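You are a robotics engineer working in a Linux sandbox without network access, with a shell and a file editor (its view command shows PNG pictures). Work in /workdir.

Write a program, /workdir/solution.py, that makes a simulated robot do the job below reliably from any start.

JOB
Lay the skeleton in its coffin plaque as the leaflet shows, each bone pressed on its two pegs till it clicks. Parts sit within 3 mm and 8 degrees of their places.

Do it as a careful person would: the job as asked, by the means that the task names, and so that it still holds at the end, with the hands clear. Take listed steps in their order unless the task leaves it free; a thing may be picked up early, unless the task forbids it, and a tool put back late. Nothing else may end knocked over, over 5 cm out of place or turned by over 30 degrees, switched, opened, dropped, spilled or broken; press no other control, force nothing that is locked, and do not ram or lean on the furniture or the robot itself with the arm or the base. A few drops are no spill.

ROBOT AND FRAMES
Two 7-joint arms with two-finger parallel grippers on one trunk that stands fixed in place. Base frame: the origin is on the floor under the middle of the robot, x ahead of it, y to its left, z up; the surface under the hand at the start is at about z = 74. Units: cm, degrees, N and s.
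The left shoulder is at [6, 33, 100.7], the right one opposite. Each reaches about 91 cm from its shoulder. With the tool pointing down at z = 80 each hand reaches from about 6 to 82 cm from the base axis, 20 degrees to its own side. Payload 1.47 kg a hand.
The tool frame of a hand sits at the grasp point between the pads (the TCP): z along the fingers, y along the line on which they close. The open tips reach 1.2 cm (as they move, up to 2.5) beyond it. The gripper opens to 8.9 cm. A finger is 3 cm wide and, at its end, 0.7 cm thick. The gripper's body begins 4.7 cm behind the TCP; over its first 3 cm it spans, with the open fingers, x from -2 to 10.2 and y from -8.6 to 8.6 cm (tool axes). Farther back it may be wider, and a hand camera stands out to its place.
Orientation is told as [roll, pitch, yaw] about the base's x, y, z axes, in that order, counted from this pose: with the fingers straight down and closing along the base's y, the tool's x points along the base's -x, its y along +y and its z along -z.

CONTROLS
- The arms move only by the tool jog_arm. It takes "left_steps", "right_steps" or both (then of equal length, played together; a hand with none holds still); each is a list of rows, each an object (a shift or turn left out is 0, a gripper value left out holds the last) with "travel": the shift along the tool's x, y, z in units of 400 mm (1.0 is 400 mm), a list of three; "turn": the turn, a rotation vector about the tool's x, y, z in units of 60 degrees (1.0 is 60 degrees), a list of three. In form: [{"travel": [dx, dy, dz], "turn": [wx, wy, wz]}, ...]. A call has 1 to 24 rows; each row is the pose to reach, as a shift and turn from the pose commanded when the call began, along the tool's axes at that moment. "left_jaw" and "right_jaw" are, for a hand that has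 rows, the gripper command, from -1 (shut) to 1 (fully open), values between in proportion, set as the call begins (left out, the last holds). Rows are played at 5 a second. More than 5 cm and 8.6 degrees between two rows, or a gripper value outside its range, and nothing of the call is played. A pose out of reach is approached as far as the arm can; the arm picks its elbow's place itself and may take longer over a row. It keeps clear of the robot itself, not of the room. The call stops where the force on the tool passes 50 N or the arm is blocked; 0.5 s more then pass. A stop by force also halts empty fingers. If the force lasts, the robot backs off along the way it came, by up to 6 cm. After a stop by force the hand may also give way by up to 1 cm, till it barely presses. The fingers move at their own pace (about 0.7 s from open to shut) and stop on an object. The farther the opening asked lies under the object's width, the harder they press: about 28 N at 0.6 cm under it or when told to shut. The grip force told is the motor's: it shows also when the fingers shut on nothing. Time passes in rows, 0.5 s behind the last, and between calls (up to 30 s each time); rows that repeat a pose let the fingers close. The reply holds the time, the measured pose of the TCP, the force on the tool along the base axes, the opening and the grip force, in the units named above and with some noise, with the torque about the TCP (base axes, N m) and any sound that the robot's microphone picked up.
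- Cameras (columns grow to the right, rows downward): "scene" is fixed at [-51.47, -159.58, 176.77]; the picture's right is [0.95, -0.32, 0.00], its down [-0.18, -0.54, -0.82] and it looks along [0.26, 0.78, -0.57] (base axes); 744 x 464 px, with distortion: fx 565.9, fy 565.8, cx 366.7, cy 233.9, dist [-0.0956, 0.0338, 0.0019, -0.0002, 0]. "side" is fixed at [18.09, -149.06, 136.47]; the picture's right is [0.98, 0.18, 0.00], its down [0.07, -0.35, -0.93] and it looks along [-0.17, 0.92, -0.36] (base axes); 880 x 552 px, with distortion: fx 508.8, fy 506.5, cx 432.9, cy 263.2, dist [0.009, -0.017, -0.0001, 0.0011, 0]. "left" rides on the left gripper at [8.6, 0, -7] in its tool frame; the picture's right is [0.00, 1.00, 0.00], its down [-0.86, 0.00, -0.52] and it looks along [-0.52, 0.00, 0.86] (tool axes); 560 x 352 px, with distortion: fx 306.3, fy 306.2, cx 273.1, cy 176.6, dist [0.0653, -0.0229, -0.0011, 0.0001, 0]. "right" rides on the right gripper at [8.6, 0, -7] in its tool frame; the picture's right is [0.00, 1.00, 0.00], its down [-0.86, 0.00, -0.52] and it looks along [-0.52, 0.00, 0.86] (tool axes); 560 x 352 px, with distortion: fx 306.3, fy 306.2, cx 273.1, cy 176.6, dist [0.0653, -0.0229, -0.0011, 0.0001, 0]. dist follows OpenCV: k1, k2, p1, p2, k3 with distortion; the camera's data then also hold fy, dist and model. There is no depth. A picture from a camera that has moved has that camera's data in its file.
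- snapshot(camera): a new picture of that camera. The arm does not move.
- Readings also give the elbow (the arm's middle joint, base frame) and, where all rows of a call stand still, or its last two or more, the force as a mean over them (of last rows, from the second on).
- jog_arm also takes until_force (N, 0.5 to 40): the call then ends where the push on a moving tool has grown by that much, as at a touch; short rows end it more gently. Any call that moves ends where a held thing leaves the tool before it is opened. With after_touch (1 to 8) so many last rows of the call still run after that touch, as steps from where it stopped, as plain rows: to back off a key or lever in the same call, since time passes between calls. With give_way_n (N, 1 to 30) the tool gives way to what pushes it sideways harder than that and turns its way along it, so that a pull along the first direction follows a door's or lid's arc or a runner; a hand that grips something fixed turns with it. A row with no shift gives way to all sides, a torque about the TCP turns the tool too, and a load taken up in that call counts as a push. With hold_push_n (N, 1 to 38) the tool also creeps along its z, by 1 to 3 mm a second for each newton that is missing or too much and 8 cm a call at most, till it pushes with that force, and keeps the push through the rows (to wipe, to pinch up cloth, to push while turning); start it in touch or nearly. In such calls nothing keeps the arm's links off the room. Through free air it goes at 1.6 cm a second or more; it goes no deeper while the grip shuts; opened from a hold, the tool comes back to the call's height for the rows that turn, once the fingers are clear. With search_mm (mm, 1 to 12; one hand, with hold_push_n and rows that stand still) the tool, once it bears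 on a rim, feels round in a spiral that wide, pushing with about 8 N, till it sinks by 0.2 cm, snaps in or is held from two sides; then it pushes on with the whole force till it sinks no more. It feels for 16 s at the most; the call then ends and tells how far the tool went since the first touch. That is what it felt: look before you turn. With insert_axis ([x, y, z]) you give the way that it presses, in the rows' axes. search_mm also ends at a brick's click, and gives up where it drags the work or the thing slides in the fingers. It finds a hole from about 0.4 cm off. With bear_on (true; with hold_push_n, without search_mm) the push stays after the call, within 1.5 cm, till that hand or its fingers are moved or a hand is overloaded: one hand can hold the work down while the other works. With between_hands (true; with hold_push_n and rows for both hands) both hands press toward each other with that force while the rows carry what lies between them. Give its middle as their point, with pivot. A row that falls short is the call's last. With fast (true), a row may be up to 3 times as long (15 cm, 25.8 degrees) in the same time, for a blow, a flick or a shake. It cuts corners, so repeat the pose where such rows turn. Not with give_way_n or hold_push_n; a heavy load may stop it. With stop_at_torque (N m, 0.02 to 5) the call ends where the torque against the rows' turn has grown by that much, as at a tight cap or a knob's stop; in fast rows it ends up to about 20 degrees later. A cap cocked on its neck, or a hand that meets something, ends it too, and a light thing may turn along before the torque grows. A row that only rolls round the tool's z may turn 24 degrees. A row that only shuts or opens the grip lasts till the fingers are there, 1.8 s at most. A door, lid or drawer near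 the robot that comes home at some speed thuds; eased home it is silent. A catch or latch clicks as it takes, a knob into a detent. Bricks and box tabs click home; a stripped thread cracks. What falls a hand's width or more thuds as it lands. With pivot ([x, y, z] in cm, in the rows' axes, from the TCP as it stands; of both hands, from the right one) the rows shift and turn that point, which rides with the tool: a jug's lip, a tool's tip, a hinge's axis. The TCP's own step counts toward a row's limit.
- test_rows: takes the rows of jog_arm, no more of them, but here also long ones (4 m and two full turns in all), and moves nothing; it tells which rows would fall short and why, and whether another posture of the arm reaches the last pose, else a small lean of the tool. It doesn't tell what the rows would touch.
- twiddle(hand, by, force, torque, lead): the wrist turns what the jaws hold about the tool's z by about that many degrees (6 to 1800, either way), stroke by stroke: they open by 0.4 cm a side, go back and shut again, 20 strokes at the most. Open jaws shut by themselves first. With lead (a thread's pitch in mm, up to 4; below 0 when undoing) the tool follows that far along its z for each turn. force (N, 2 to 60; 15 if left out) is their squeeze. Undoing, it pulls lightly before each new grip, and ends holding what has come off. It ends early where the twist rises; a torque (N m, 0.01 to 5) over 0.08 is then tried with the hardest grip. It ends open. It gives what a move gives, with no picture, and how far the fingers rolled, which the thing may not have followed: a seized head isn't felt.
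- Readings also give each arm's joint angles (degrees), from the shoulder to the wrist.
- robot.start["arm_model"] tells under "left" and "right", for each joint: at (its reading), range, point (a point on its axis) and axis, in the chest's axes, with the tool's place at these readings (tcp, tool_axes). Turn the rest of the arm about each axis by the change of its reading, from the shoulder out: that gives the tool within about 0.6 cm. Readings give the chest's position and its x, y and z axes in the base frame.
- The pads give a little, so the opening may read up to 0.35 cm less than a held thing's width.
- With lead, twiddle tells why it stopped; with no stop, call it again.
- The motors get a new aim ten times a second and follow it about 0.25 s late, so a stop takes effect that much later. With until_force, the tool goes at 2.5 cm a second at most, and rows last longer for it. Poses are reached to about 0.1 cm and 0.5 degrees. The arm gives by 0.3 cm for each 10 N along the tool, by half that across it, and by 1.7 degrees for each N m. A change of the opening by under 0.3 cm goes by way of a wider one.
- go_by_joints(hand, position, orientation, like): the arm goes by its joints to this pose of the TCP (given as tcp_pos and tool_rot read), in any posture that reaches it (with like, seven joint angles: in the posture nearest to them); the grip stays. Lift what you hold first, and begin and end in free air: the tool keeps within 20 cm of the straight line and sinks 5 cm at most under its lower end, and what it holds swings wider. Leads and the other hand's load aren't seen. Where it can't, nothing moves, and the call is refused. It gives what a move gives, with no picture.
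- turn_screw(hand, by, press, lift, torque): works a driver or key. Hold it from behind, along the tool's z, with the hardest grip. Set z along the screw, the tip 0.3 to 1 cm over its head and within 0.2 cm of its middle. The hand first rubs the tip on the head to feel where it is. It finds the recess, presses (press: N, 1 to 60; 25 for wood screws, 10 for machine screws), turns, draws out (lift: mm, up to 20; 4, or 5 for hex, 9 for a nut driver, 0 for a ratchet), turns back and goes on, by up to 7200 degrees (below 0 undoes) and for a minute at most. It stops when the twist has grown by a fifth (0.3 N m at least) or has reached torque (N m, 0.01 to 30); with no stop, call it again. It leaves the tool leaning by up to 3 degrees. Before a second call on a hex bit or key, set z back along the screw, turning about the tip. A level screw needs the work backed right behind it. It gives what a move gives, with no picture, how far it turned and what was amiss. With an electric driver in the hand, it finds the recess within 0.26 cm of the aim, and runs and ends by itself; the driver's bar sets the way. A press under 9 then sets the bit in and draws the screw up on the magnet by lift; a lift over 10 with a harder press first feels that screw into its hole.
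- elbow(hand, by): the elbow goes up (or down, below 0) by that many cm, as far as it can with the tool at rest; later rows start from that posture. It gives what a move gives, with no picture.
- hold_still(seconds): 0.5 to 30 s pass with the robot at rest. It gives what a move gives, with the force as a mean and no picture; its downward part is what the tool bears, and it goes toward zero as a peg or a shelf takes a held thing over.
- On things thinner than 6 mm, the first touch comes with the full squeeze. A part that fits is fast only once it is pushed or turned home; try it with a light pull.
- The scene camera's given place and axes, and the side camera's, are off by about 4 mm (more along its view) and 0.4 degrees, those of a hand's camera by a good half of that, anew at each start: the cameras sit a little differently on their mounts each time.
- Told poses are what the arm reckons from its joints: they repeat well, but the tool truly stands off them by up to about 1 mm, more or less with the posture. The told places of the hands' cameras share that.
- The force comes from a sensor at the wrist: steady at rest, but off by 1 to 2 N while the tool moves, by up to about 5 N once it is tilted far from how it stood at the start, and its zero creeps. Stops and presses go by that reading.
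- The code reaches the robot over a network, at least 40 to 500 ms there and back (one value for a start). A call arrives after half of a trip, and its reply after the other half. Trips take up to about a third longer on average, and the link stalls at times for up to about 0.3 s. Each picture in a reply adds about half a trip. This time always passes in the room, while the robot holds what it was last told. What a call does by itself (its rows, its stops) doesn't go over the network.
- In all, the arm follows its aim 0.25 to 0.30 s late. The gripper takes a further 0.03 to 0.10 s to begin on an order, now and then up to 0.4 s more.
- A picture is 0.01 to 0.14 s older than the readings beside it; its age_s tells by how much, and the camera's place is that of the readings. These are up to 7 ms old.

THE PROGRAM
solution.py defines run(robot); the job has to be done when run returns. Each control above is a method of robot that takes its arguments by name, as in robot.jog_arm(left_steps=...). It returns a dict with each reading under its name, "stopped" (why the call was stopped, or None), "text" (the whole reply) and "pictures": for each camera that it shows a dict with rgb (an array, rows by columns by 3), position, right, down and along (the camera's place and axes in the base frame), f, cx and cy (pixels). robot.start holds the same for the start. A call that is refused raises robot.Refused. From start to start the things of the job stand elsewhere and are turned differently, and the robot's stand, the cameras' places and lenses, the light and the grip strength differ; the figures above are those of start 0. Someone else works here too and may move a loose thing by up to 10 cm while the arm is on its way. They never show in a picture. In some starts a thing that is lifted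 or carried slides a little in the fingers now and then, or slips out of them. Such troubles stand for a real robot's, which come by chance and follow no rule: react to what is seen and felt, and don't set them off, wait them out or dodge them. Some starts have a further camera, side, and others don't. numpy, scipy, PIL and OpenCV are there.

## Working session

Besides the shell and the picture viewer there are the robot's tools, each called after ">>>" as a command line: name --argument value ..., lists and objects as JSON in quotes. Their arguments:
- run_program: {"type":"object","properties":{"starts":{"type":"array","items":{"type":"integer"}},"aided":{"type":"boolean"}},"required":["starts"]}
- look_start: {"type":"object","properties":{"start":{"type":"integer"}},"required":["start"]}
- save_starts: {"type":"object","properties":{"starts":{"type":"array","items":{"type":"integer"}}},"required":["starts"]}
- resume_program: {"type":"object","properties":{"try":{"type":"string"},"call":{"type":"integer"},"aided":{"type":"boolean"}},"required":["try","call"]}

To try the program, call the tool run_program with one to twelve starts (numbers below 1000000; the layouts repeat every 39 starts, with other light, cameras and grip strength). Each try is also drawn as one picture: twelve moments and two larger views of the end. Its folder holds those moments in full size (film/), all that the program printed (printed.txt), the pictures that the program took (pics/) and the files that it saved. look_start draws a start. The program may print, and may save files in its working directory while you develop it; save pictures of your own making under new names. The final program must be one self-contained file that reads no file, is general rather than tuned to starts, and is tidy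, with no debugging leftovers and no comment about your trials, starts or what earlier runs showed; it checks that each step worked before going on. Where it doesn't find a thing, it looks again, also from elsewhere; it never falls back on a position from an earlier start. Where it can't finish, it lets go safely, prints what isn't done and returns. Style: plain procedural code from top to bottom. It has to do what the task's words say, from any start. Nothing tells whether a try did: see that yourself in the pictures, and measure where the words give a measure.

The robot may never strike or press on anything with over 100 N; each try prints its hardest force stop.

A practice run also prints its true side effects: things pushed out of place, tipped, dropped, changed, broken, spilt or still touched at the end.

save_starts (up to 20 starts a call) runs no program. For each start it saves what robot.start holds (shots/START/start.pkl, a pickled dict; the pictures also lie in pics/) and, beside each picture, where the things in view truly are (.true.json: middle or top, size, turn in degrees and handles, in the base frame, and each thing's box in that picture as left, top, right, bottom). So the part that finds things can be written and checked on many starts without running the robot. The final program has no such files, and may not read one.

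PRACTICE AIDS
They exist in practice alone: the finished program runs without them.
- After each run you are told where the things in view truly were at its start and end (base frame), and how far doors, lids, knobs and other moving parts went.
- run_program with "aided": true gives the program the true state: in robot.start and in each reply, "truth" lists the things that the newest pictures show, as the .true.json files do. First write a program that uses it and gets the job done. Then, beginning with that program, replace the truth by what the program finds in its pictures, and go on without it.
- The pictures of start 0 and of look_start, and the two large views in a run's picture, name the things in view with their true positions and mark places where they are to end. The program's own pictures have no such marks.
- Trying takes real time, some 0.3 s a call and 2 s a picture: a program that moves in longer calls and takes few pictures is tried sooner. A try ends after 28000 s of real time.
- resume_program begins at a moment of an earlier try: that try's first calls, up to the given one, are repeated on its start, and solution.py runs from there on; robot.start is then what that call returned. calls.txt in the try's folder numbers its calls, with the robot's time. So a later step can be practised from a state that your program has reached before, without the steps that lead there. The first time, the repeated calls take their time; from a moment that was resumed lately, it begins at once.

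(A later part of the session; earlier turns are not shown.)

View /workdir/v/edge1.png

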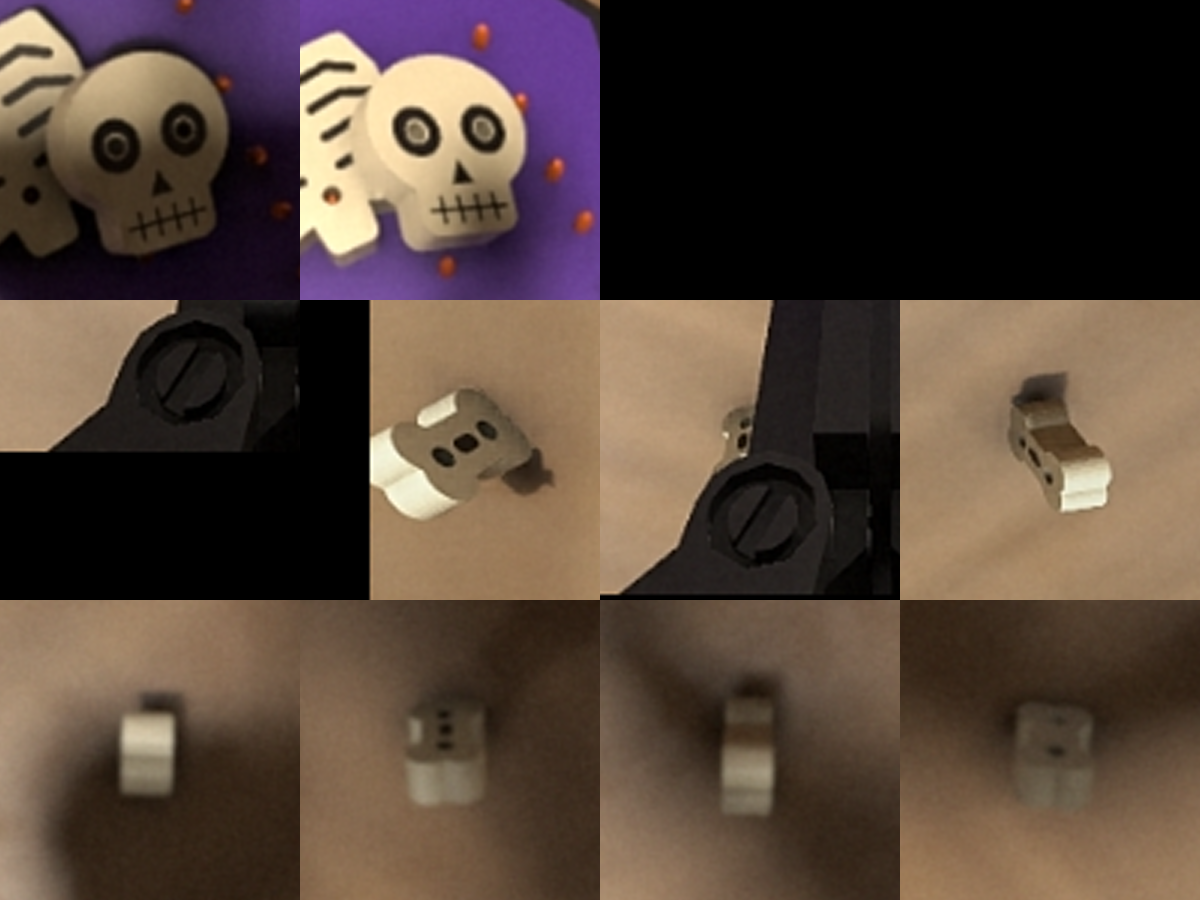

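```bash
cd /workdir; ls; wc -l src/*.py; cat build.py; cat src/e_rescue.py src/f_run.py
```

```text
an1.pkl
an1.py
an1.txt
an2.py
an3.py
an4.py
ba.py
build.py
drop_test.py
dsheet.py
e1.py
e2.py
ed.py
evalb.py
evalheld.py
evalp.py
evalplan.py
evres.pkl
evres.py
evsit.py
exp.py
final_v6.py
fix3.npy
lib0.py
log.txt
m2.py
pics
plq.py
proto
pz.py
reach.py
runs
sheet.py
shots
show.py
sol_lib.py
solution.py
src
src_v1
src_v2
src_v3
src_v4
src_v5
src_v6
start0
stats.py
tm.py
v
vis0.py
  135 src/a_model.py
  517 src/b_vision.py
  246 src/c_motion.py
  492 src/d_task.py
  183 src/e_rescue.py
  130 src/f_run.py
   65 src/z_dev.py
 1768 total
import sys,glob
dev=len(sys.argv)<2 or sys.argv[1]!='final'
s=''.join(open(f).read() for f in sorted(glob.glob('src/[a-y]_*.py')))
if dev: s+=open('src/z_dev.py').read().replace('DROPS=0','DROPS='+(sys.argv[1] if len(sys.argv)>1 else '0'))
else: s=''.join(l for l in s.splitlines(True) if not l.rstrip().endswith('# dev'))
open('solution.py','w').write(s); compile(s,'solution.py','exec'); print(len(s.splitlines()),'lines')
# ------------------------------------------------------------------ picking up a fallen bone

LOOK_REACH = 8.0
LOOKS = [(0, (25, 35, 45, 55)), (85, (-5, 5, 15, 25)), (0, (-5, 5, 45, 55)), (-85, (-5, 5, 15, 25))]
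NEEDED_FIT = {2: 0.76, 3: 0.62, 4: 0.52}
PICKING_LEANS, RELEASING_LEANS = (-26, -14, 0, 10, 22, 36), (-24, -10, 10, 25, 40, 50, 60)


def map_ground(job, hand, centre, pegs):
    """The heights of the table, the plaque, the given pegs and the known bones round the centre."""
    table = job["table"][hand]
    points = place(flat_frame(*centre[:2], table, 0), grid((-16, -16), (16, 16), 0.1))
    on_plaque = place(np.linalg.inv(job["plaque"]), points)[..., :2]
    heights = table + PLAQUE_THICKNESS * (outside_plaque(on_plaque) < PLAQUE_RIM)
    for peg in pegs:
        heights[np.linalg.norm(on_plaque - peg, axis=-1) < HOLE_RADIUS] += PEG_HEIGHT
    seated = [dict(kind=slot[0], frame=slot_frame(job, hand, slot)) for slot in job["seated"]]
    for bone in seated + [bone for bone in job["bones"] if bone["likeness"] > 0.78]:
        heights[distance_from(bone, points) < 0] = bone["frame"][2, 3]
    return dict(corner=points[0, 0, :2], step=0.1, heights=heights)


def look_for_fallen(job, hand, kind, point, expected=None):
    """Look at the point from four sides. Gives the bone's middle, with z out of its printed face, or None.

    A weaker fit will do near the expected frame, which also tells the printed face where the print doesn't show."""
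    centre = np.array([*point[:2], job["table"][hand] + 1.5])
    views = list(filter(None, [look_at(job, hand, centre, 23, turn, leans) for turn, leans in LOOKS]))
    if len(views) < 2:
        return None
    fits = [(fit + 0.14 * (expected is not None and np.linalg.norm((middle - expected)[:2, 3]) < 4), middle)
            for fit, middle in find_fallen(views, kind, centre, LOOK_REACH, map_ground(job, hand, centre, []))
            if height_at(job["obstacles"], middle[:3, 3]) <= 4]
    fit, middle = max(fits, key=lambda one: one[0], default=(0, None))
    if fit < NEEDED_FIT[len(views)]:
        return None
    log("fallen", kind, len(views), middle[:3, 3], "normal", middle[:3, 2], "votes", [print_vote(views, kind, f) for f in (middle, nudged(middle, [0, 0, 0, 0, 180, 0]))], "true", dev_truth(kind, middle))  # dev
    hint = np.zeros(3) if expected is None else 0.3 * expected[:3, 2]
    return max((middle, nudged(middle, [0, 0, 0, 0, 180, 0])),
               key=lambda frame: print_vote(views, kind, frame) + frame[:3, 2] @ hint)


def hunt(job, kind, point, expected, tiles):
    """Look for a fallen bone at the point and then ever farther round it, in so many places at most.

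    Gives the hand that saw it and its middle, or None."""
    spots = point[:2] + grid((-65, -65), (65, 65), 13).reshape(-1, 2)
    spots = [spot for spot in sorted(spots, key=lambda spot: np.linalg.norm(spot - point[:2]))
             if cv2.pointPolygonTest(job["work area"], tuple(spot), True) > -9]
    for spot in spots[:tiles]:
        hand = "left" if spot[1] > 6 * -SIDE[job["working"] or "left"] else "right"
        middle = look_for_fallen(job, hand, kind, spot, expected)
        if middle is not None and np.linalg.norm(middle[:2, 3] - spot) > 4:
            middle = look_for_fallen(job, hand, kind, middle[:3, 3], expected)
        if middle is not None:
            return hand, middle
    return None


def finger_ends(width, play):
    """Points on the ends of both fingers, in the tool's frame, on their way in by that play to that width."""
    rim = [(x, 0) for x in np.linspace(-1.5, 1.5, 11)] + [(x, z) for x in (-1.5, 1.5) for z in (-0.5, -1.0, -1.5)]
    return np.array([(x, side * y, finger_corner(width)[2] + z) for side in (-1, 1)
                     for y in width / 2 + np.linspace(0, 0.75 + play, 5) for x, z in rim])


def free_grips(hand, kind, middle, ground):
    """Grips across any of the bone's axes, as deep as the things round it allow, each with the bone's frame
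    in the shut fingers and with how far the pads overlap it."""
    corners = place(middle, edges_of(kind)[0])
    half = np.array([*BONES[kind]["size"], BONE_THICKNESS]) / 2
    for axis, sign in product(np.flatnonzero(np.abs(middle[2, :3]) < 0.6), (1, -1)):
        azimuth = np.degrees(np.arctan2(middle[1, axis], middle[0, axis])) + 90 * sign
        width = np.ptp(corners @ heading(azimuth + 90))
        tip = finger_corner(width)[2]
        spread = np.diag(half - 0.3 if axis == 2 else [0.4, 0.4, half[2]]) * (np.arange(3) != axis)
        bearing = [place(middle, np.vstack([spread, -spread]) + side * half * (np.arange(3) == axis)) for side in (-1, 1)]
        for lean, offset, play in product(PICKING_LEANS, (-1.1, -0.6, 0, 0.6, 1.1), (0.45, 0.22)):
            pose = pose_with(hand, [offset, 0, tip], middle[:3, 3], azimuth, lean)
            ends = place(tool_frame(pose), finger_ends(width, play))
            pose[2] += 0.12 + (np.maximum(height_at(ground, ends), corners[:, 2].min()) - ends[:, 2]).max()
            into_tool = np.linalg.inv(tool_frame(pose))
            overlap = min(np.minimum(1.6 - np.abs(local[:, 0]), tip - local[:, 2]).max()
                          for local in (place(into_tool, points) for points in bearing))
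            held = into_tool @ middle
            squaring = Rotation.align_vectors([0, sign, 0], held[:3, axis])[0].as_matrix()
            yield dict(hand=hand, pose=pose, width=width, play=play, overlap=overlap, way=(hand, axis, sign),
                       slope=abs(middle[2, axis]), held=frame_of(held[:3, 3] * [1, 0, 1], squaring @ held[:3, :3]))


def release_of(kind, grip, lean):
    """With the hand at that lean: the bone's tilt from face up, and the heights of the TCP and of the bone's
    middle when the bone or the fingers touch the table."""
    tool = tool_frame([0, 0, 0, 0, lean])
    middle = tool @ grip["held"]
    lowest = np.vstack([place(middle, edges_of(kind)[0]), place(tool, finger_ends(grip["width"], 0))])[:, 2].min()
    return np.degrees(np.arccos(np.clip(middle[2, 2], -1, 1))), -lowest, middle[2, 3] - lowest


def rescue_plan(job, looker, kind, middle):
    """The grip, and the lean at which to let go, that bring a fallen bone nearest to lying face up.

    A bone that lies face down is first stood on its edge, and laid over with the next grip."""
    ground = map_ground(job, looker, middle[:3, 3], ALL_PEGS)
    ground["heights"] = ndimage.maximum_filter(ground["heights"], 3)
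    plans = []
    for hand in SIDE:
        for grip in free_grips(hand, kind, middle, ground):
            pose = grip["pose"] = raised(grip["pose"], job["table"][hand] - job["table"][looker])
            if grip["overlap"] < 0.1 or not all(can_stand(job, hand, raised(pose, height)) for height in (0, 6)):
                continue
            cost = (80 * max(0.6 - grip["overlap"], 0) - 30 * grip["play"] + 40 * grip["slope"] + 0.15 * abs(pose[4] - 5)
                    + 3 * (hand != looker) + 0.2 * max(abs(pose[3] - outward(hand, pose)) - 100, 0)
                    + 25 * job["setbacks"].count(grip["way"]))
            for lean in RELEASING_LEANS:
                tilt, _, height = release_of(kind, grip, lean)
                left_to_do = np.interp(tilt, [10, 45, 70, 95, 125], [0, 15, 50, 52, 100])
                plans.append(dict(grip, lean=lean, cost=cost + left_to_do + 12 * height + 0.1 * abs(lean - 10)))
    return min(plans, key=lambda plan: plan["cost"], default=None)


def move_fallen(job, kind, plan):
    """Take a fallen bone to a bare spot and let go of it at the plan's lean. Gives its middle there, or None."""
    hand, pose, opening = plan["hand"], plan["pose"], plan["width"] + 2 * plan["play"]
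    height = job["table"][hand] + release_of(kind, plan, plan["lean"])[1]
    goals = [pose_with(hand, plan["held"][:3, 3], spot, outward(hand, spot) + 55 * SIDE[hand], plan["lean"])
             for spot in free_spots(job, None)]
    goals = [raised(goal, height - goal[2]) for goal in goals]
    goal = next((goal for goal in goals if can_stand(job, hand, goal) and can_stand(job, hand, raised(goal, 6))), None)
    if goal is None or not travel(job, hand, raised(pose, 6), opening=opening):
        return None
    glide(job, hand, [raised(pose, 2.5)], step=0.5, until_force=4)
    settle(job, hand, raised(pose, 2.5), 0.1)
    if feel_down(job, hand, pose, 3):
        log("rescue touch", measured_pose(job, hand) - pose)  # dev
        glide(job, hand, [raised(measured_pose(job, hand), 0.12)])
    if measured_pose(job, hand)[2] - pose[2] > plan["overlap"] or not take_hold(job, hand):
        set_fingers(job, hand, opening)
    log("rescue held", opening_of(job, hand), is_holding(job, hand))  # dev
    glide(job, hand, [raised(pose, 6)])
    upright = np.array([*goal[:2], job["table"][hand] + 9, goal[3], min(goal[4], 10)])
    if not carry(job, hand, upright):
        return None
    glide(job, hand, [raised(goal, upright[2] - goal[2])], pause=2)
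    lower_and_let_go(job, hand, goal)
    glide(job, hand, [raised(goal, upright[2] - goal[2]), upright])
    return tool_frame(goal) @ plan["held"]


def recover(job, kind, slots, point, tiles):
    """Find a bone that lies anyhow, near the point at first, and get it to lie face up within reach of a grip."""
    expected = None
    locate_plaque(job, job["working"] or "left")
    for _ in range(9):
        found = hunt(job, kind, point, expected, tiles)
        if found is None:
            return False
        hand, middle = found
        top = top_face(middle)
        bone = {"kind": kind, "likeness": 0.9, "face up": True,
                "frame": flat_frame(*top[:2, 3], top_of_loose(job, hand), yaw_of(top))}
        lies_flat = middle[2, 2] > 0.98 and abs(top[2, 3] - bone["frame"][2, 3]) < 0.35
        if lies_flat and (expected is not None or choose_plan(job, [bone], slots)):
            job["bones"].append(bone)
            return True
        plan = rescue_plan(job, hand, kind, middle)
        log("RESCUE", plan and {k: v for k, v in plan.items() if k != "held"})  # dev
        if plan is None:
            return False
        expected = move_fallen(job, kind, plan)
        if expected is None:
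            job["setbacks"].append(plan["way"])
            let_go(job, plan["hand"])
        point = measured_pose(job, plan["hand"]) if expected is None else expected[:3, 3]
    return False


def examine(job, bone, slots):
    """Distrust what is known of a loose bone: look at it from all sides, and lay it right if need be."""
    forget(job, bone)
    recover(job, bone["kind"], slots, bone["frame"][:3, 3], 1)


# ------------------------------------------------------------------------------------ the job


def is_in_slot(job, hand, slot, frame, leeway):
    """Whether a bone's top face with that frame lies in the slot, either way round if the bone allows it."""
    error = np.linalg.inv(slot_frame(job, hand, slot)) @ frame
    along = abs(error[1, 1]) if BONES[slot[0]]["reversible"] else error[1, 1]
    return np.linalg.norm(error[:3, 3]) < leeway and min(along, error[2, 2]) > np.cos(np.radians(8))


def seems_seated(job, hand, view, slot):
    """Whether the picture shows the slot's bone, face up and in its place."""
    kind, wanted = slot[0], slot_frame(job, hand, slot)
    frame, likeness = fit_interior(view, kind, wanted)
    purple = is_purple(sample(view, view["rgb"], place(wanted, faces_of(kind)[None, :, :2]))).mean()
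    log("sits", kind, likeness > 0.5 and purple < 0.5 and is_in_slot(job, hand, slot, frame, 0.3), likeness, purple, (np.linalg.inv(wanted) @ frame)[:2, 3])  # dev
    return likeness > 0.5 and purple < 0.5 and is_in_slot(job, hand, slot, frame, 0.3)


def confirm(job, hand, view, slot):
    """Count the slot's bone as laid only if the picture, or else a better look, shows it in its place."""
    job["seated"] = [other for other in job["seated"] if other != slot]
    sits = view and seems_seated(job, hand, view, slot)
    if not sits:
        locate_plaque(job, hand)
        wanted = slot_frame(job, hand, slot)
        view = look_at(job, hand, wanted[:3, 3], 18)
        sits = view and seems_seated(job, hand, view, slot)
        middle = None if sits else look_for_fallen(job, hand, slot[0], wanted[:3, 3])
        sits = sits or middle is not None and is_in_slot(job, hand, slot, top_face(middle), 0.6)
    if sits:
        job["seated"].append(slot)
    return sits


def try_plan(job, plan, slots):
    """Carry out one plan, and put right what goes wrong on the way. True if the bone sits in its slot after it."""
    hand, kind, slot = plan["hand"], plan["bone"]["kind"], plan["slot"]
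    bone = look_closely(job, plan)
    if bone and not bone["face up"]:
        examine(job, bone, slots)
        return False
    held = pick(job, plan, bone) if bone else None
    if held is None:
        job["setbacks"].append((kind, hand, plan["turn"]))
        if len(job["setbacks"]) > 1:
            examine(job, plan["bone"], slots)
        return False
    dev_drop(job, plan, held)  # dev
    if slot is None and set_down(job, hand, kind, held, plan["staged"]):
        return False
    if slot is not None and seat(job, plan, held):
        if confirm(job, hand, take_picture(job, hand), slot):
            return True
        print(f"The {kind} clicked but is not in its place.")
        recover(job, kind, slots, slot_frame(job, hand, slot)[:3, 3], 9)
    elif take_hold(job, hand) and put_back(job, hand, kind, held):
        print(f"The {kind} slid in the fingers or missed its pegs, and was laid down to be gripped anew.")
    else:
        print(f"The {kind} slipped from the fingers and is looked for.")
        let_go(job, hand)
        recover(job, kind, slots, measured_pose(job, hand), 9)
    return False


def lay_bone(job, kind, slots):
    """Lay one bone of the kind in one of the slots. True if it sits there."""
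    searches = 0
    last_place = job["plaque"][:3, 3]
    job["setbacks"] = []
    for _ in range(16):
        bones = candidates(job, kind)
        plan = choose_plan(job, bones, slots)
        if plan:
            log("PLAN", kind, {k: v for k, v in plan.items() if k not in ("bone", "staged")}, plan["bone"]["frame"][:2, 3], "t", job["now"]["time"])  # dev
            last_place = plan["bone"]["frame"][:3, 3]
            if try_plan(job, plan, slots):
                return True
            continue
        log("NO PLAN", kind, searches, len(bones))  # dev
        searches += 1
        if searches > 6:
            break
        if bones and searches % 2 == 0:
            examine(job, bones[0], slots)
        elif searches % 3 == 0:
            recover(job, kind, slots, last_place, 40)
        else:
            search(job, kind, (7, -7, 0, 12, 3)[searches - 1])
    return False


def lay_skeleton(job):
    """Work through the leaflet's steps in their order. False at the first that can't be done."""
    for kind, _ in SLOTS:
        slots = [slot for slot in SLOTS if slot[0] == kind and slot not in job["seated"]]
        if slots and not lay_bone(job, kind, slots):
            return False
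    return True


def inspect(job):
    """Look over the skeleton's upper and lower half, and strike the bones that don't sit from those laid."""
    hand = job["working"] or "left"
    for half in (1, -1):
        view = look_at(job, hand, place(job["plaque"], [0, 6 * half - 1.5, PLAQUE_THICKNESS]), 23)
        for slot in SLOTS:
            if (slot[1][1] + 2) * half > 0:
                confirm(job, hand, view, slot)
    return len(job["seated"]) == len(SLOTS)


def new_job(robot):
    return {"robot": robot, "now": robot.start, "heard": "", "working": None, "plaque": None, "work area": None,
            "mount": {hand: np.zeros(6) for hand in SIDE}, "table": {hand: 74.0 for hand in SIDE},
            "obstacles": dict(corner=MAP_LOW, step=MAP_STEP, heights=np.zeros((1, 1))),
            "aim": {hand: np.array([-0.04, 0.0]) for hand in SIDE}, "bones": [], "seated": [], "setbacks": []}


def run(robot):
    job = new_job(robot)
    job["robot"] = dev_wrap(robot, job)  # dev
    if not survey(job):
        print("The plaque was not found or could not be measured.")
    elif lay_skeleton(job) and not inspect(job) and lay_skeleton(job):
        inspect(job)
    if job["working"]:
        park(job, job["working"])
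    missing = [slot[0] for slot in SLOTS if slot not in job["seated"]]
    print("Not laid: " + ", ".join(missing) if missing else "All fifteen bones have clicked on their pegs.")
```

```bash
cd /workdir; cat src/c_motion.py src/d_task.py
```

```text
# -------------------------------------------------------------------------------- the two arms

SIDE = {"left": 1, "right": -1}
CAMERA_TILT = 31.14
CAMERA_IN_TOOL = nudged(flat_frame(8.57, 0, -7.055, 90), [0, 0, 0, -CAMERA_TILT, 0, 0])
FULL_OPENING = 8.89
CARRYING_SQUEEZE, PRESSING_SQUEEZE = 0.36, 0.9
EASY_POSTURE = [-40, -30, 20, 140, 15, 65, -25]
TOOL_DOWN = np.diag([-1.0, 1.0, -1.0])
HAND_HULL = np.array([(x, y, z) for x in (7.0, 10.2) for y in (-2, 2) for z in (-5.2, -8.8)]
                     + [(x, y, z) for x in (-3, 3) for y in (-7.5, -4, 0, 4, 7.5) for z in (-4.7, -9, -14)]
                     + [(x, y, z) for x in (-6, 6) for y in (-6, 6) for z in (-19, -25, -31)]
                     + [(x, y, z) for x in (-1.5, 1.5) for y in (-3.5, 0, 3.5) for z in (0, -2.5)])


def shoulder(hand):
    return np.array([6.0, 33.0 * SIDE[hand], 100.7])


def outward(hand, point):
    """The azimuth from the arm's shoulder to the point."""
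    return np.degrees(np.arctan2(point[1] - shoulder(hand)[1], point[0] - shoulder(hand)[0]))


def tool_frame(pose):
    ahead, lean = heading(pose[3]), np.radians(pose[4])
    up = np.array([0.0, 0.0, 1.0])
    return frame_of(pose[:3], np.column_stack([ahead * np.cos(lean) + up * np.sin(lean), heading(pose[3] - 90),
                                               ahead * np.sin(lean) - up * np.cos(lean)]))


def pose_of(hand, frame):
    """The pose nearest to a tool frame, with its azimuth on the turn that the wrist can reach."""
    azimuth, centre = np.degrees(np.arctan2(frame[0, 1], -frame[1, 1])), outward(hand, frame[:3, 3])
    return np.array([*frame[:3, 3], centre + wrap(azimuth - centre), np.degrees(np.arctan2(frame[2, 0], -frame[2, 2]))])


def pose_with(hand, tool_point, point, azimuth, lean):
    """The pose that brings a point of the tool to a point of the room."""
    frame = tool_frame([0, 0, 0, azimuth, lean])
    return pose_of(hand, frame_of(np.asarray(point) - place(frame, tool_point), frame[:3, :3]))


def raised(pose, height, back=0.0):
    return pose + [*(-back * heading(pose[3])[:2]), height, 0, 0]


def finger_corner(opening):
    """The fingers' lowest corner when they lean; their linkage carries them forward as they shut."""
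    return np.array([-1.5, 0.0, np.sqrt(5.5 ** 2 - (opening / 2 - 0.9) ** 2) - 3.0])


def measured_frame(job, hand):
    turn = Rotation.from_euler("xyz", job["now"][hand + "_tool_rot"], degrees=True).as_matrix()
    return frame_of(job["now"][hand + "_tcp_pos"], turn @ TOOL_DOWN)


def measured_pose(job, hand):
    return pose_of(hand, measured_frame(job, hand))


def opening_of(job, hand):
    return job["now"][hand + "_gripper_width"]


def is_holding(job, hand):
    return opening_of(job, hand) > 0.7 and job["now"][hand + "_grip_force"] > 2.5


def can_stand(job, hand, pose, slack=0.0):
    """Whether the arm reaches the pose with the hand clear of the leaflets and the chair."""
    frame = tool_frame(pose)
    to_wrist = place(frame, [0, 0, -24.7]) - shoulder(hand)
    along = to_wrist @ frame[:3, 2]
    stretch = np.hypot(along, np.sqrt(to_wrist @ to_wrist - along ** 2) - 7.6)
    if not 20 - 4 * slack < stretch < 63.3 + slack or abs(pose[3] - outward(hand, pose)) > 145 + 15 * slack \
            or pose[1] * SIDE[hand] < -27 - 3 * slack:
        return False
    hull = place(frame, HAND_HULL)
    heights = height_at(job["obstacles"], hull)
    return bool(np.all((heights == 0) | (hull[:, 2] > job["table"][hand] + heights + 1.0 - 1.5 * slack)))


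def in_steps(poses, step):
    """The straight lines through the poses, cut into rows."""
    rows = []
    for start, end in zip(poses, poses[1:]):
        count = max(np.linalg.norm((end - start)[:3]) / step, np.linalg.norm((end - start)[3:]) / 7.5, 1)
        rows += list(np.linspace(start, end, int(np.ceil(count)) + 1)[1:])
    return rows


def play_rows(job, hand, poses, options):
    """One call of the arm through the poses. Gives why it stopped, or None."""
    start = np.linalg.inv(measured_frame(job, hand))
    rows = [{"travel": (frame[:3, 3] / 40).tolist(),
             "turn": (Rotation.from_matrix(frame[:3, :3]).as_rotvec(degrees=True) / 60).tolist()}
            for frame in (start @ tool_frame(pose) for pose in poses)]
    try:
        job["now"] = job["robot"].jog_arm(**{hand + "_steps": rows}, **options)
    except job["robot"].Refused as refusal:
        return str(refusal)
    job["heard"] += str(job["now"].get("heard") or "")
    return job["now"]["stopped"]


def glide(job, hand, poses, opening=None, pause=0, step=4.5, until_force=None):
    """Move in straight lines through the poses. True if nothing stopped the hand.

    The move goes on after a stop for a lost thing if the fingers hold what they held before."""
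    options = {} if until_force is None else {"until_force": until_force}
    if opening is not None:
        options[hand + "_jaw"] = float(np.clip(2 * opening / FULL_OPENING - 1, -1, 1))
    holding = is_holding(job, hand)
    for _ in range(3):
        path = in_steps([measured_pose(job, hand), *poses], step)
        stop = None
        for part in np.array_split(path + [path[-1]] * pause, np.ceil((len(path) + pause) / 22)):
            stop = stop or play_rows(job, hand, part, options)
        if not stop or "left the tool" not in stop or is_holding(job, hand) != holding:
            return not stop
        here = measured_pose(job, hand)
        poses = path[int(np.argmin([np.linalg.norm(pose - here) for pose in path])):]
    return False


def set_fingers(job, hand, opening):
    glide(job, hand, [measured_pose(job, hand)], opening=opening, pause=2)


def take_hold(job, hand):
    """Shut the fingers, and ease them to a squeeze that can't shoot a slipping bone away. True if they hold one."""
    set_fingers(job, hand, 0)
    if is_holding(job, hand):
        set_fingers(job, hand, opening_of(job, hand) - CARRYING_SQUEEZE)
    return is_holding(job, hand)


def settle(job, hand, pose, tolerance):
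    """Repeat the move until the fingertips stand within the tolerance of their place, seen from above."""
    tips = [0, 0, 2.0]
    for _ in range(5):
        if np.linalg.norm((place(measured_frame(job, hand), tips) - place(tool_frame(pose), tips))[:2]) < tolerance:
            return
        glide(job, hand, [pose], pause=1)


def feel_down(job, hand, pose, force):
    """Sink slowly toward the pose until the push reaches the force. True at a touch."""
    return not glide(job, hand, [pose], step=0.15, until_force=force)


def route(job, hand, start, goal):
    """Poses that lead from start to goal within reach and round the obstacles, or None."""
    def beside(pose, inward, upward):
        aside = pose + [-np.clip(pose[0] - 42, 0, inward), 0, upward * max(job["table"][hand] + 22 - pose[2], 0), 0, 0]
        return [aside] if inward or upward else []

    ways = [(inward, upward) for inward in (0, 8, 16, 28) for upward in (0, 1)]
    for first, last in sorted(((a, b) for a in ways for b in ways), key=lambda pair: np.sum(np.multiply(pair, [1, 10]))):
        poses = beside(start, *first) + beside(goal, *last) + [goal]
        if all(can_stand(job, hand, pose, slack=0.9) for pose in in_steps([start, *poses], 2.5)):
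            return poses
    return None


def rest_pose(hand):
    return np.array([40.0, 42.0 * SIDE[hand], 100.0, 0.0, 5.0])


def take_posture(job, hand, pose):
    """Go to a pose in free air with the elbow up and every joint far from its limits."""
    turn = Rotation.from_matrix(tool_frame(pose)[:3, :3] @ TOOL_DOWN).as_euler("xyz", degrees=True)
    try:
        job["now"] = job["robot"].go_by_joints(hand=hand, position=pose[:3].tolist(), orientation=turn.tolist(),
                                               like=EASY_POSTURE)
    except job["robot"].Refused:
        return False
    return not job["now"]["stopped"]


def is_at(job, hand, pose):
    error = measured_pose(job, hand) - pose
    return np.linalg.norm(error[:3]) < 0.6 and np.linalg.norm(error[3:]) < 2.5


def is_twisted(job, hand):
    """Whether a rolling joint is near its limit or the wrist has flipped over."""
    joints = np.array(job["now"][hand + "_joint angles"])
    return np.abs(joints[[0, 2, 4]]).max() > 155 or abs(joints[4]) > 90 and joints[5] < -20


def park(job, hand):
    """Lift the hand off the work and take it to its own side, or with a bone no farther than over the table."""
    here = measured_pose(job, hand)
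    above = raised(here, max(job["table"][hand] + 7.5 - here[2], 0))
    rest = rest_pose(hand) - [0, 32 * SIDE[hand] * is_holding(job, hand), 0, 0, 0]
    high = np.array([min(here[0], 55), here[1], rest[2], here[3], here[4]])
    glide(job, hand, [above] + (route(job, hand, above, rest) or [high, rest]))
    take_posture(job, hand, rest)
    job["working"] = hand if is_holding(job, hand) else None


def travel(job, hand, goal, opening=None):
    """Go to a pose over the table, after the other arm has made room. True on arrival."""
    if job["working"] not in (None, hand):
        park(job, job["working"])
    for attempt in range(3):
        job["working"] = hand
        poses = route(job, hand, measured_pose(job, hand), goal)
        holding = is_holding(job, hand)
        if poses:
            glide(job, hand, poses, opening=opening, pause=2)
            if is_at(job, hand, goal) and (attempt == 2 or not is_twisted(job, hand)):
                return True
        log("travel short", hand, attempt, goal, poses is not None, measured_pose(job, hand), job["now"]["stopped"], job["now"][hand + "_joint angles"])  # dev
        if holding and not is_holding(job, hand):
            return False
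        if attempt == 1 or not poses or is_twisted(job, hand):
            park(job, hand)
    return False


def carry(job, hand, goal):
    """Travel with a bone in the fingers. True if both arrive."""
    return is_holding(job, hand) and travel(job, hand, goal) and is_holding(job, hand)


def take_picture(job, hand):
    """A picture by the hand's camera, with the tool's frame at that moment."""
    view = prepare(job["robot"].snapshot(camera=hand)["pictures"][hand], job["mount"][hand])
    return dict(view, tool=view["told"] @ np.linalg.inv(CAMERA_IN_TOOL))


def look_at(job, hand, point, distance, turn=0.0, leans=(25, 35, 45, 55, 15)):
    """A picture from that distance with the point a little above its middle, or None."""
    for extra in (0, 5, 10):
        for lean in leans:
            azimuth = outward(hand, point) + turn
            tilt = np.radians(lean - CAMERA_TILT + 6)
            ray = np.sin(tilt) * heading(azimuth) - [0, 0, np.cos(tilt)]
            pose = pose_with(hand, CAMERA_IN_TOOL[:3, 3], point - (distance + extra) * ray, azimuth, lean)
            if pose[2] > job["table"][hand] + 6.5 and can_stand(job, hand, pose):
                return take_picture(job, hand) if travel(job, hand, pose) else None
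    return None

# ------------------------------------------------------------------- getting to know the table

ALL_PEGS = np.vstack([pegs_of(slot) for slot in SLOTS])


def plaque_for(job, hand):
    """The plaque's frame at the table's height as this arm reckons it."""
    return flat_frame(*job["plaque"][:2, 3], job["table"][hand], yaw_of(job["plaque"]))


def top_of_loose(job, hand):
    return job["table"][hand] + BONE_THICKNESS


def sweep(job, hand, middle, shift=0.0):
    """Pictures of the near, middle and far part of the table on the hand's side."""
    views = []
    for x, aside, lean in ((46, 15, 12), (53, 22, 27), (60, 14, 36), (66, 21, 53)):
        camera = [x + shift / 2, middle + SIDE[hand] * (aside + shift), job["table"][hand] + 30]
        pose = pose_with(hand, CAMERA_IN_TOOL[:3, 3], camera, 3 * shift * SIDE[hand], lean)
        if travel(job, hand, pose, opening=0):
            views.append(take_picture(job, hand))
    return views


def touch_plaque(job, hand):
    """Feel how high the plaque's face lies, between the rows of pegs for the legs, and so the table."""
    plaque = plaque_for(job, hand)
    spot = place(plaque, [0, -6.0, PLAQUE_THICKNESS])
    for lean in (10, 20, 30, 40):
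        for turn in (90, 270):
            pose = pose_with(hand, finger_corner(0), spot, yaw_of(plaque) + turn, lean)
            if can_stand(job, hand, raised(pose, 3)) and travel(job, hand, raised(pose, 3), opening=0):
                glide(job, hand, [raised(pose, 1.3)])
                touched = feel_down(job, hand, raised(pose, -1.2), 3)
                height = place(measured_frame(job, hand), finger_corner(0))[2]
                glide(job, hand, [raised(pose, 4)])
                return height - PLAQUE_THICKNESS if touched else None
    return None


def sight_pegs(job, hand, view):
    """Put the plaque where a picture shows its pegs. Gives the view with the pegs and their pixels, or None."""
    plaque = plaque_for(job, hand)
    numbers, seen = find_pegs(view, plaque, ALL_PEGS, 1.2) if view else ([], [])
    if len(numbers) < 8:
        return None
    job["plaque"], errors = fit_plaque(plaque, ALL_PEGS[numbers], seen, np.ones(len(numbers)))
    pixels = project(view, place(nudged(plaque, [0, 0, PEG_MIDDLE, 0, 0, 0]), seen))
    return (view, ALL_PEGS[numbers][errors < 0.3], pixels[errors < 0.3]) if (errors < 0.3).sum() >= 8 else None


def calibrate(job, hand, views):
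    """Find the error of the camera's mount, and the table's height, from the pegs and from one touch.

    False unless the pictures before and after the touch all show the plaque in one place."""
    centre = place(plaque_for(job, hand), [0, -1.5, PLAQUE_THICKNESS])
    views = views + [look_at(job, hand, centre, 20, turn, (12, 25, 35, 45)) for turn in (-55, 55)]
    sightings = list(filter(None, [sight_pegs(job, hand, view) for view in views]))
    felt = touch_plaque(job, hand) if len(sightings) >= 2 else None
    last = None if felt is None else sight_pegs(job, hand, look_at(job, hand, centre, 20, 0, (35, 45, 55, 25)))
    if last is None:
        return False
    sightings.append(last)

    def pixel_errors(unknown):
        pegs = flat_frame(unknown[6], unknown[7], unknown[8] + PEG_MIDDLE, unknown[9])
        return [(project(view, place(pegs, which), nudged(view["told"], unknown[:6])) - pixels).ravel()
                for view, which, pixels in sightings]

    def all_errors(unknown):
        return np.concatenate(pixel_errors(unknown) + [unknown[:6] / 0.3, [(unknown[8] - felt) / 0.03]])

    fit = least_squares(all_errors, [*np.zeros(6), *job["plaque"][:2, 3], felt, yaw_of(job["plaque"])], loss="soft_l1")
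    worst = max(np.abs(errors).mean() for errors in pixel_errors(fit.x))
    log("calibrate", hand, [len(s[1]) for s in sightings], fit.x, "felt", felt, "res", [np.abs(errors).mean() for errors in pixel_errors(fit.x)])  # dev
    if worst > 0.9 or np.abs(fit.x[:6]).max() > 1.5 or abs(fit.x[8] - felt) > 0.25:
        return False
    job["mount"][hand], job["table"][hand] = fit.x[:6], fit.x[8]
    job["plaque"] = flat_frame(*fit.x[6:])
    return True
< truncated lines 328-447 >
...p.linalg.norm(other["frame"][:2, 3] - pose[:2]) < 10]
    return min([outside_plaque(place(np.linalg.inv(job["plaque"]), points)).min() - PLAQUE_RIM]
               + [distance_from(other, points).min() for other in near])


def picking_cost(job, hand, bone, turn, lean):
    """How awkward it is to pick the bone up in that way, or None if it can't be done."""
    pose = grip_pose(hand, bone["kind"], bone["frame"], turn, lean)
    if not (can_stand(job, hand, pose) and can_stand(job, hand, raised(pose, CARRY_HEIGHT))):
        return None
    room = finger_room(job, bone, pose, width_across(bone["kind"], turn) + 0.8)
    if room < 0.1:
        return None
    steeper = lean - BONES[bone["kind"]]["lean"]
    return (max(steeper, -2.5 * steeper) + 0.2 * max(abs(pose[3] - outward(hand, pose)) - 100, 0)
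            + 3 * (hand != job["working"]) + 20 * max(0.5 - room, 0)
            + 8 * job["setbacks"].count((bone["kind"], hand, turn)))


def slot_frame(job, hand, slot):
    """The top face of the bone when it sits in its slot."""
    return nudged(plaque_for(job, hand), [*slot[1], PLAQUE_THICKNESS + BONE_THICKNESS, 0, 0, 0])


def hover(pose):
    """Beside a pose on the plaque, from where the camera sees both the held bone and its pegs."""
    return raised(pose, CARRY_HEIGHT - PLAQUE_THICKNESS, LOOK_BACK)


def direct_plans(job, bone, slots):
    """All ways to take a bone straight to one of the slots."""
    kind = bone["kind"]
    plans = []
    for hand in SIDE:
        for turn in (0, 180):
            for lean in range(BONES[kind]["lean"] - 4, 47, 4):
                cost = picking_cost(job, hand, bone, turn, lean)
                for slot in slots if cost is not None else []:
                    for end in (0, 180) if BONES[kind]["reversible"] else (turn,):
                        pose = grip_pose(hand, kind, slot_frame(job, hand, slot), end, lean)
                        if all(can_stand(job, hand, one) for one in (pose, raised(pose, 2), hover(pose))):
                            awkward = 0.4 * max(abs(pose[3] - outward(hand, pose)) - 80, 0) \
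                                + 0.1 * np.linalg.norm(pose[:2] - bone["frame"][:2, 3])
                            plans.append(dict(bone=bone, hand=hand, turn=turn, lean=lean, slot=slot,
                                              cost=cost + awkward + max(lean - 22, 0), flip=end - turn))
    return plans


def free_spots(job, bone):
    """Bare places among the kit's parts, the roomiest and best reached by both arms first."""
    others = [other for other in job["bones"] if other is not bone]
    spots = place(flat_frame(0, 0, 0, 0), grid((34, -30), (66, 40), 2.0).reshape(-1, 2))
    room = np.min([outside_plaque(place(np.linalg.inv(job["plaque"]), spots)) - PLAQUE_RIM]
                  + [distance_from(other, spots) for other in others], axis=0)
    inside = np.array([cv2.pointPolygonTest(job["work area"], tuple(spot[:2]), True) for spot in spots])
    cost = (6 * np.maximum(6.5 - room, 0) + 3 * np.maximum(2 - inside, 0)
            + 0.25 * np.linalg.norm(spots[:, :2] - [46, 0], axis=1))
    return [spots[index] for index in np.argsort(cost) if room[index] > 3.8 and inside[index] > -3]


def staging_plans(job, bone, slots):
    """Ways to move a bone to a spot, and turn it there, from which it can go straight to a slot."""
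    picks = [(picking_cost(job, hand, bone, turn + skew, lean), hand, turn, skew, lean) for hand in SIDE
             for turn in (0, 90, 180, 270) for skew in (0, -20, 20) for lean in (6, 10, 16, 22, 28, 34, 40, 46, 52)]
    picks = sorted((cost + 6 * (turn % 180 > 0) + abs(skew), hand, turn + skew, lean)
                   for cost, hand, turn, skew, lean in picks if cost is not None)
    plans = []
    for spot in free_spots(job, bone)[:60:4] if picks else []:
        for swing in (0, -50, 50, -90, 90):
            staged = dict(bone, frame=flat_frame(*spot[:2], bone["frame"][2, 3], yaw_of(job["plaque"]) + swing))
            onward = direct_plans(dict(job, bones=[other for other in job["bones"] if other is not bone]), staged, slots)
            for cost, hand, turn, lean in picks[:12] if onward else []:
                pose = grip_pose(hand, bone["kind"], staged["frame"], turn, lean)
                if can_stand(job, hand, pose) and can_stand(job, hand, raised(pose, CARRY_HEIGHT)):
                    awkward = 0.3 * max(abs(pose[3] - outward(hand, pose)) - 80, 0)
                    plans.append(dict(bone=bone, hand=hand, turn=turn, lean=lean, slot=None, staged=staged["frame"],
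                                      cost=12 + cost + awkward + min(plan["cost"] for plan in onward)))
        if plans:
            break
    return plans


def choose_plan(job, bones, slots):
    plans = [plan for bone in bones for plan in direct_plans(job, bone, slots)]
    if not plans or min(plan["cost"] for plan in plans) > 30:
        plans += [plan for bone in bones for plan in staging_plans(job, bone, slots)]
    return min(plans, key=lambda plan: plan["cost"], default=None)


# ---------------------------------------------------------------------------- handling one bone

# Where to feel for the pegs, ahead and to the left of the aim, in the first and the second round.
PROBES = [[(0, 0), (-0.16, 0), (0.16, 0), (0, 0.16), (0, -0.16)],
          [(0, 0), (-0.3, 0), (0.3, 0), (-0.17, 0.17), (-0.17, -0.17), (0.17, 0.17), (0.17, -0.17)]]


def look_closely(job, plan):
    """Check from just above that the bone is still there. Gives the bone as now seen, or None."""
    hand, bone = plan["hand"], plan["bone"]
    pose = grip_pose(hand, bone["kind"], bone["frame"], plan["turn"], plan["lean"])
    options = [raised(pose, 5, back) for back in (4, 2) if can_stand(job, hand, raised(pose, 5, back))]
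    viewpoint = options[0] if options else raised(pose, CARRY_HEIGHT)
    if not travel(job, hand, viewpoint, opening=width_across(bone["kind"], plan["turn"]) + 1.2):
        return None
    forget(job, bone)
    middle = bone["frame"][:3, 3]
    view = take_picture(job, hand)
    seen = note_bones(job, hand, view, middle, 8)
    if not any(covers(one, middle, 0.5) for one in seen):
        guess = flat_frame(*middle[:2], top_of_loose(job, hand), yaw_of(bone["frame"]))
        frame, likeness = fit_interior(view, bone["kind"], guess)
        log("interior only", likeness)  # dev
        if likeness > 0.75:
            seen.append(dict(kind=bone["kind"], frame=frame, likeness=likeness))
            job["bones"].append(seen[-1])
    for one in seen:
        turned = wrap(yaw_of(one["frame"]) - yaw_of(bone["frame"]))
        if BONES[one["kind"]]["reversible"] and abs(turned) > 90:
            one["frame"], turned = nudged(one["frame"], [0, 0, 0, 0, 0, 180]), wrap(turned + 180)
        if one["kind"] == bone["kind"] and np.linalg.norm(one["frame"][:2, 3] - middle[:2]) < 1.5 and abs(turned) < 12:
            log("close look", one["kind"], one["likeness"], one["frame"][:2, 3], yaw_of(one["frame"]), "was", middle[:2], "print", print_seen(view, one["kind"], one["frame"]))  # dev
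            one["face up"] = bone.get("face up") or print_seen(view, one["kind"], one["frame"]) > 0.35
            return one
    log("close look: not there", bone["kind"], middle, [(b["kind"], b["likeness"]) for b in seen])  # dev
    if not any(one["kind"] == bone["kind"] for one in seen):
        look_around(job, hand, middle)
    return None


def look_around(job, hand, point):
    view = look_at(job, hand, np.array([*point[:2], job["table"][hand]]), 28)
    if view:
        note_bones(job, hand, view, point, 18)


def pick(job, plan, bone):
    """Grip the bone and lift it. Gives its top face in the tool's frame, or None."""
    hand, kind = plan["hand"], bone["kind"]
    width = width_across(kind, plan["turn"])
    pose = grip_pose(hand, kind, bone["frame"], plan["turn"], plan["lean"])
    opening = width + (1.2 if finger_room(job, bone, pose, width + 1.2) > 0.3 else 0.7)
    glide(job, hand, [raised(pose, 2.0), raised(pose, 1.3)], opening=opening, pause=1)
    settle(job, hand, raised(pose, 1.3), 0.12)
    touched = feel_down(job, hand, raised(pose, -1.0), 3)
    table = place(measured_frame(job, hand), finger_corner(opening_of(job, hand)))[2]
    log("touch", touched, table)  # dev
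    if not touched or abs(table - job["table"][hand]) > 0.35:
        glide(job, hand, [raised(pose, CARRY_HEIGHT)])
        return None
    pose[2] += table + BONE_THICKNESS - bone["frame"][2, 3]
    glide(job, hand, [pose])
    forget(job, bone)
    held = None
    if take_hold(job, hand):
        view = take_picture(job, hand)
        tool = view["tool"]
        middle = place(np.linalg.inv(tool), bone["frame"][:3, 3]) * [1, 0, 1]
        guess = flat_frame(*place(tool, middle), measured_pose(job, hand)[3] - 90 - 90 * round(plan["turn"] / 90))
        frame, likeness = fit_interior(view, kind, guess)
        dev_held("gripped", job, hand, view, kind, guess, frame, likeness)  # dev
        if likeness > 0.5 or plan["slot"] is None:
            held = np.linalg.inv(tool) @ (frame if likeness > 0.5 else guess)
    if held is None:
        set_fingers(job, hand, opening)
    glide(job, hand, [raised(pose, CARRY_HEIGHT)])
    if held is None:
        look_around(job, hand, pose)
    return held


def pose_for(hand, held, frame):
    """The pose that brings the held bone's top face to the frame, as nearly as the hand can lean."""
    nearest = pose_of(hand, frame @ np.linalg.inv(held))
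    return pose_with(hand, held[:3, 3], frame[:3, 3], *nearest[3:])


def lower_and_let_go(job, hand, pose):
    """Sink until the held bone or the fingers touch the table, as they should at the pose, let go and rise."""
    if glide(job, hand, [raised(pose, 1.5)], step=0.4, until_force=4):
        feel_down(job, hand, raised(pose, -0.8), 3)
    set_fingers(job, hand, opening_of(job, hand) + 1.5)
    glide(job, hand, [raised(pose, CARRY_HEIGHT)])


def let_go(job, hand):
    """Lay down what the fingers still hold, on whatever lies under them."""
    here = measured_pose(job, hand)
    if take_hold(job, hand):
        lower_and_let_go(job, hand, raised(here, job["table"][hand] + 2.8 - here[2]))


def set_down(job, hand, kind, held, frame):
    """Lay the held bone on the table with its top face at the frame. True if it was carried there."""
    pose = pose_for(hand, held, frame)
    if not carry(job, hand, raised(pose, CARRY_HEIGHT)):
        return False
    lower_and_let_go(job, hand, pose)
    job["bones"].append(dict(kind=kind, frame=frame, likeness=0.9))
    return True


def track_plaque(job, hand, view, slot):
    """Correct the plaque's place by the bare pegs, above all the slot's two. False if these aren't seen."""
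    others = [other for other in SLOTS if other != slot and other not in job["seated"]]
    pegs = np.vstack([pegs_of(one) for one in [slot] + others])
    plaque = plaque_for(job, hand)
    numbers, seen = find_pegs(view, plaque, pegs, 0.6)
    if not {0, 1} <= set(numbers):
        log("pegs not seen", numbers)  # dev
        return False
    weights = 1 / (1 + np.linalg.norm(pegs[numbers] - slot[1], axis=1) / 4)
    plaque, errors = fit_plaque(plaque, pegs[numbers], seen, weights)
    log("pegs", len(numbers), errors[:2], np.median(errors), plaque[:2, 3], yaw_of(plaque))  # dev
    if errors[:2].max() > 0.15 or np.median(errors * weights) > 0.1:
        return False
    job["plaque"] = plaque
    return True


def press_home(job, hand, pose, probes):
    """Feel for the pegs round the pose with light touches, and press where the bone sinks on them.

    True at the click. The place of the click corrects the hand's aim for the bones that follow."""
    axes = np.array([heading(pose[3]), heading(pose[3] + 90)])
    glide(job, hand, [raised(pose, 2.4)], opening=opening_of(job, hand) - PRESSING_SQUEEZE)
    job["heard"] = ""
    for probe in probes:
        aim = pose + [*(job["aim"][hand] + probe) @ axes, 0, 0]
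        glide(job, hand, [raised(aim, 1.25)], pause=2)
        settle(job, hand, raised(aim, 1.25), 0.06)
        if not is_holding(job, hand):
            return False
        glide(job, hand, [raised(aim, 0.3)], step=0.08, until_force=3)
        here = measured_pose(job, hand)
        log("probe", probe, axes @ (here - pose)[:3], here[2] - pose[2], job["now"]["stopped"] is not None, job["heard"])  # dev
        sunk = here[2] < pose[2] + 0.5
        if sunk and "snap" not in job["heard"]:
            feel_down(job, hand, raised(here, -1.1), 8)
            log("pressed", measured_pose(job, hand) - pose, job["now"][hand + "_force"], job["heard"], opening_of(job, hand), "aim", job["aim"][hand])  # dev
        if "snap" in job["heard"]:
            job["aim"][hand] += 0.4 * (axes @ (measured_pose(job, hand) - pose)[:3] - job["aim"][hand])
            return True
        glide(job, hand, [raised(here, pose[2] + 1.3 - here[2])])
        if sunk:
            break
    return False


def seat(job, plan, held):
    """Press the held bone on its pegs and let go of it. True once it has clicked home."""
    hand, slot, kind = plan["hand"], plan["slot"], plan["bone"]["kind"]
    flip = [0, 0, 0, 0, 0, plan["flip"]]
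    pressings = 0
    for _ in range(5):
        pose = pose_for(hand, held, nudged(slot_frame(job, hand, slot), flip))
        if not carry(job, hand, hover(pose)):
            log("LOST", job["now"]["stopped"])  # dev
            return False
        view = take_picture(job, hand)
        expected = view["tool"] @ held
        frame, likeness = fit_interior(view, kind, expected)
        dev_held("hover", job, hand, view, kind, expected, frame, likeness)  # dev
        if likeness < 0.55 or np.linalg.norm((frame - expected)[:3, 3]) > 0.08:
            log("SLID")  # dev
            return False
        held = np.linalg.inv(view["tool"]) @ frame
        if not track_plaque(job, hand, view, slot):
            locate_plaque(job, hand)
            continue
        pose = pose_for(hand, held, nudged(slot_frame(job, hand, slot), flip))
        if press_home(job, hand, pose, PROBES[pressings]):
            set_fingers(job, hand, BONES[kind]["size"][0] + 0.8)
            glide(job, hand, [raised(measured_pose(job, hand), CARRY_HEIGHT - PLAQUE_THICKNESS), hover(pose)], pause=1)
            return True
        glide(job, hand, [raised(pose, CARRY_HEIGHT - PLAQUE_THICKNESS)])
        pressings += 1
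        if pressings == len(PROBES):
            break
    return False


def put_back(job, hand, kind, held):
    """Lay a bone that is still in the fingers on a bare spot, to grip it anew. True if that was done."""
    here = measured_pose(job, hand)
    glide(job, hand, [raised(here, 1.0)])
    for spot in free_spots(job, None):
        frame = flat_frame(*spot[:2], top_of_loose(job, hand), yaw_of(tool_frame(here) @ held))
        if all(can_stand(job, hand, raised(pose_for(hand, held, frame), height)) for height in (0, CARRY_HEIGHT)):
            return set_down(job, hand, kind, held, frame)
    return False
```

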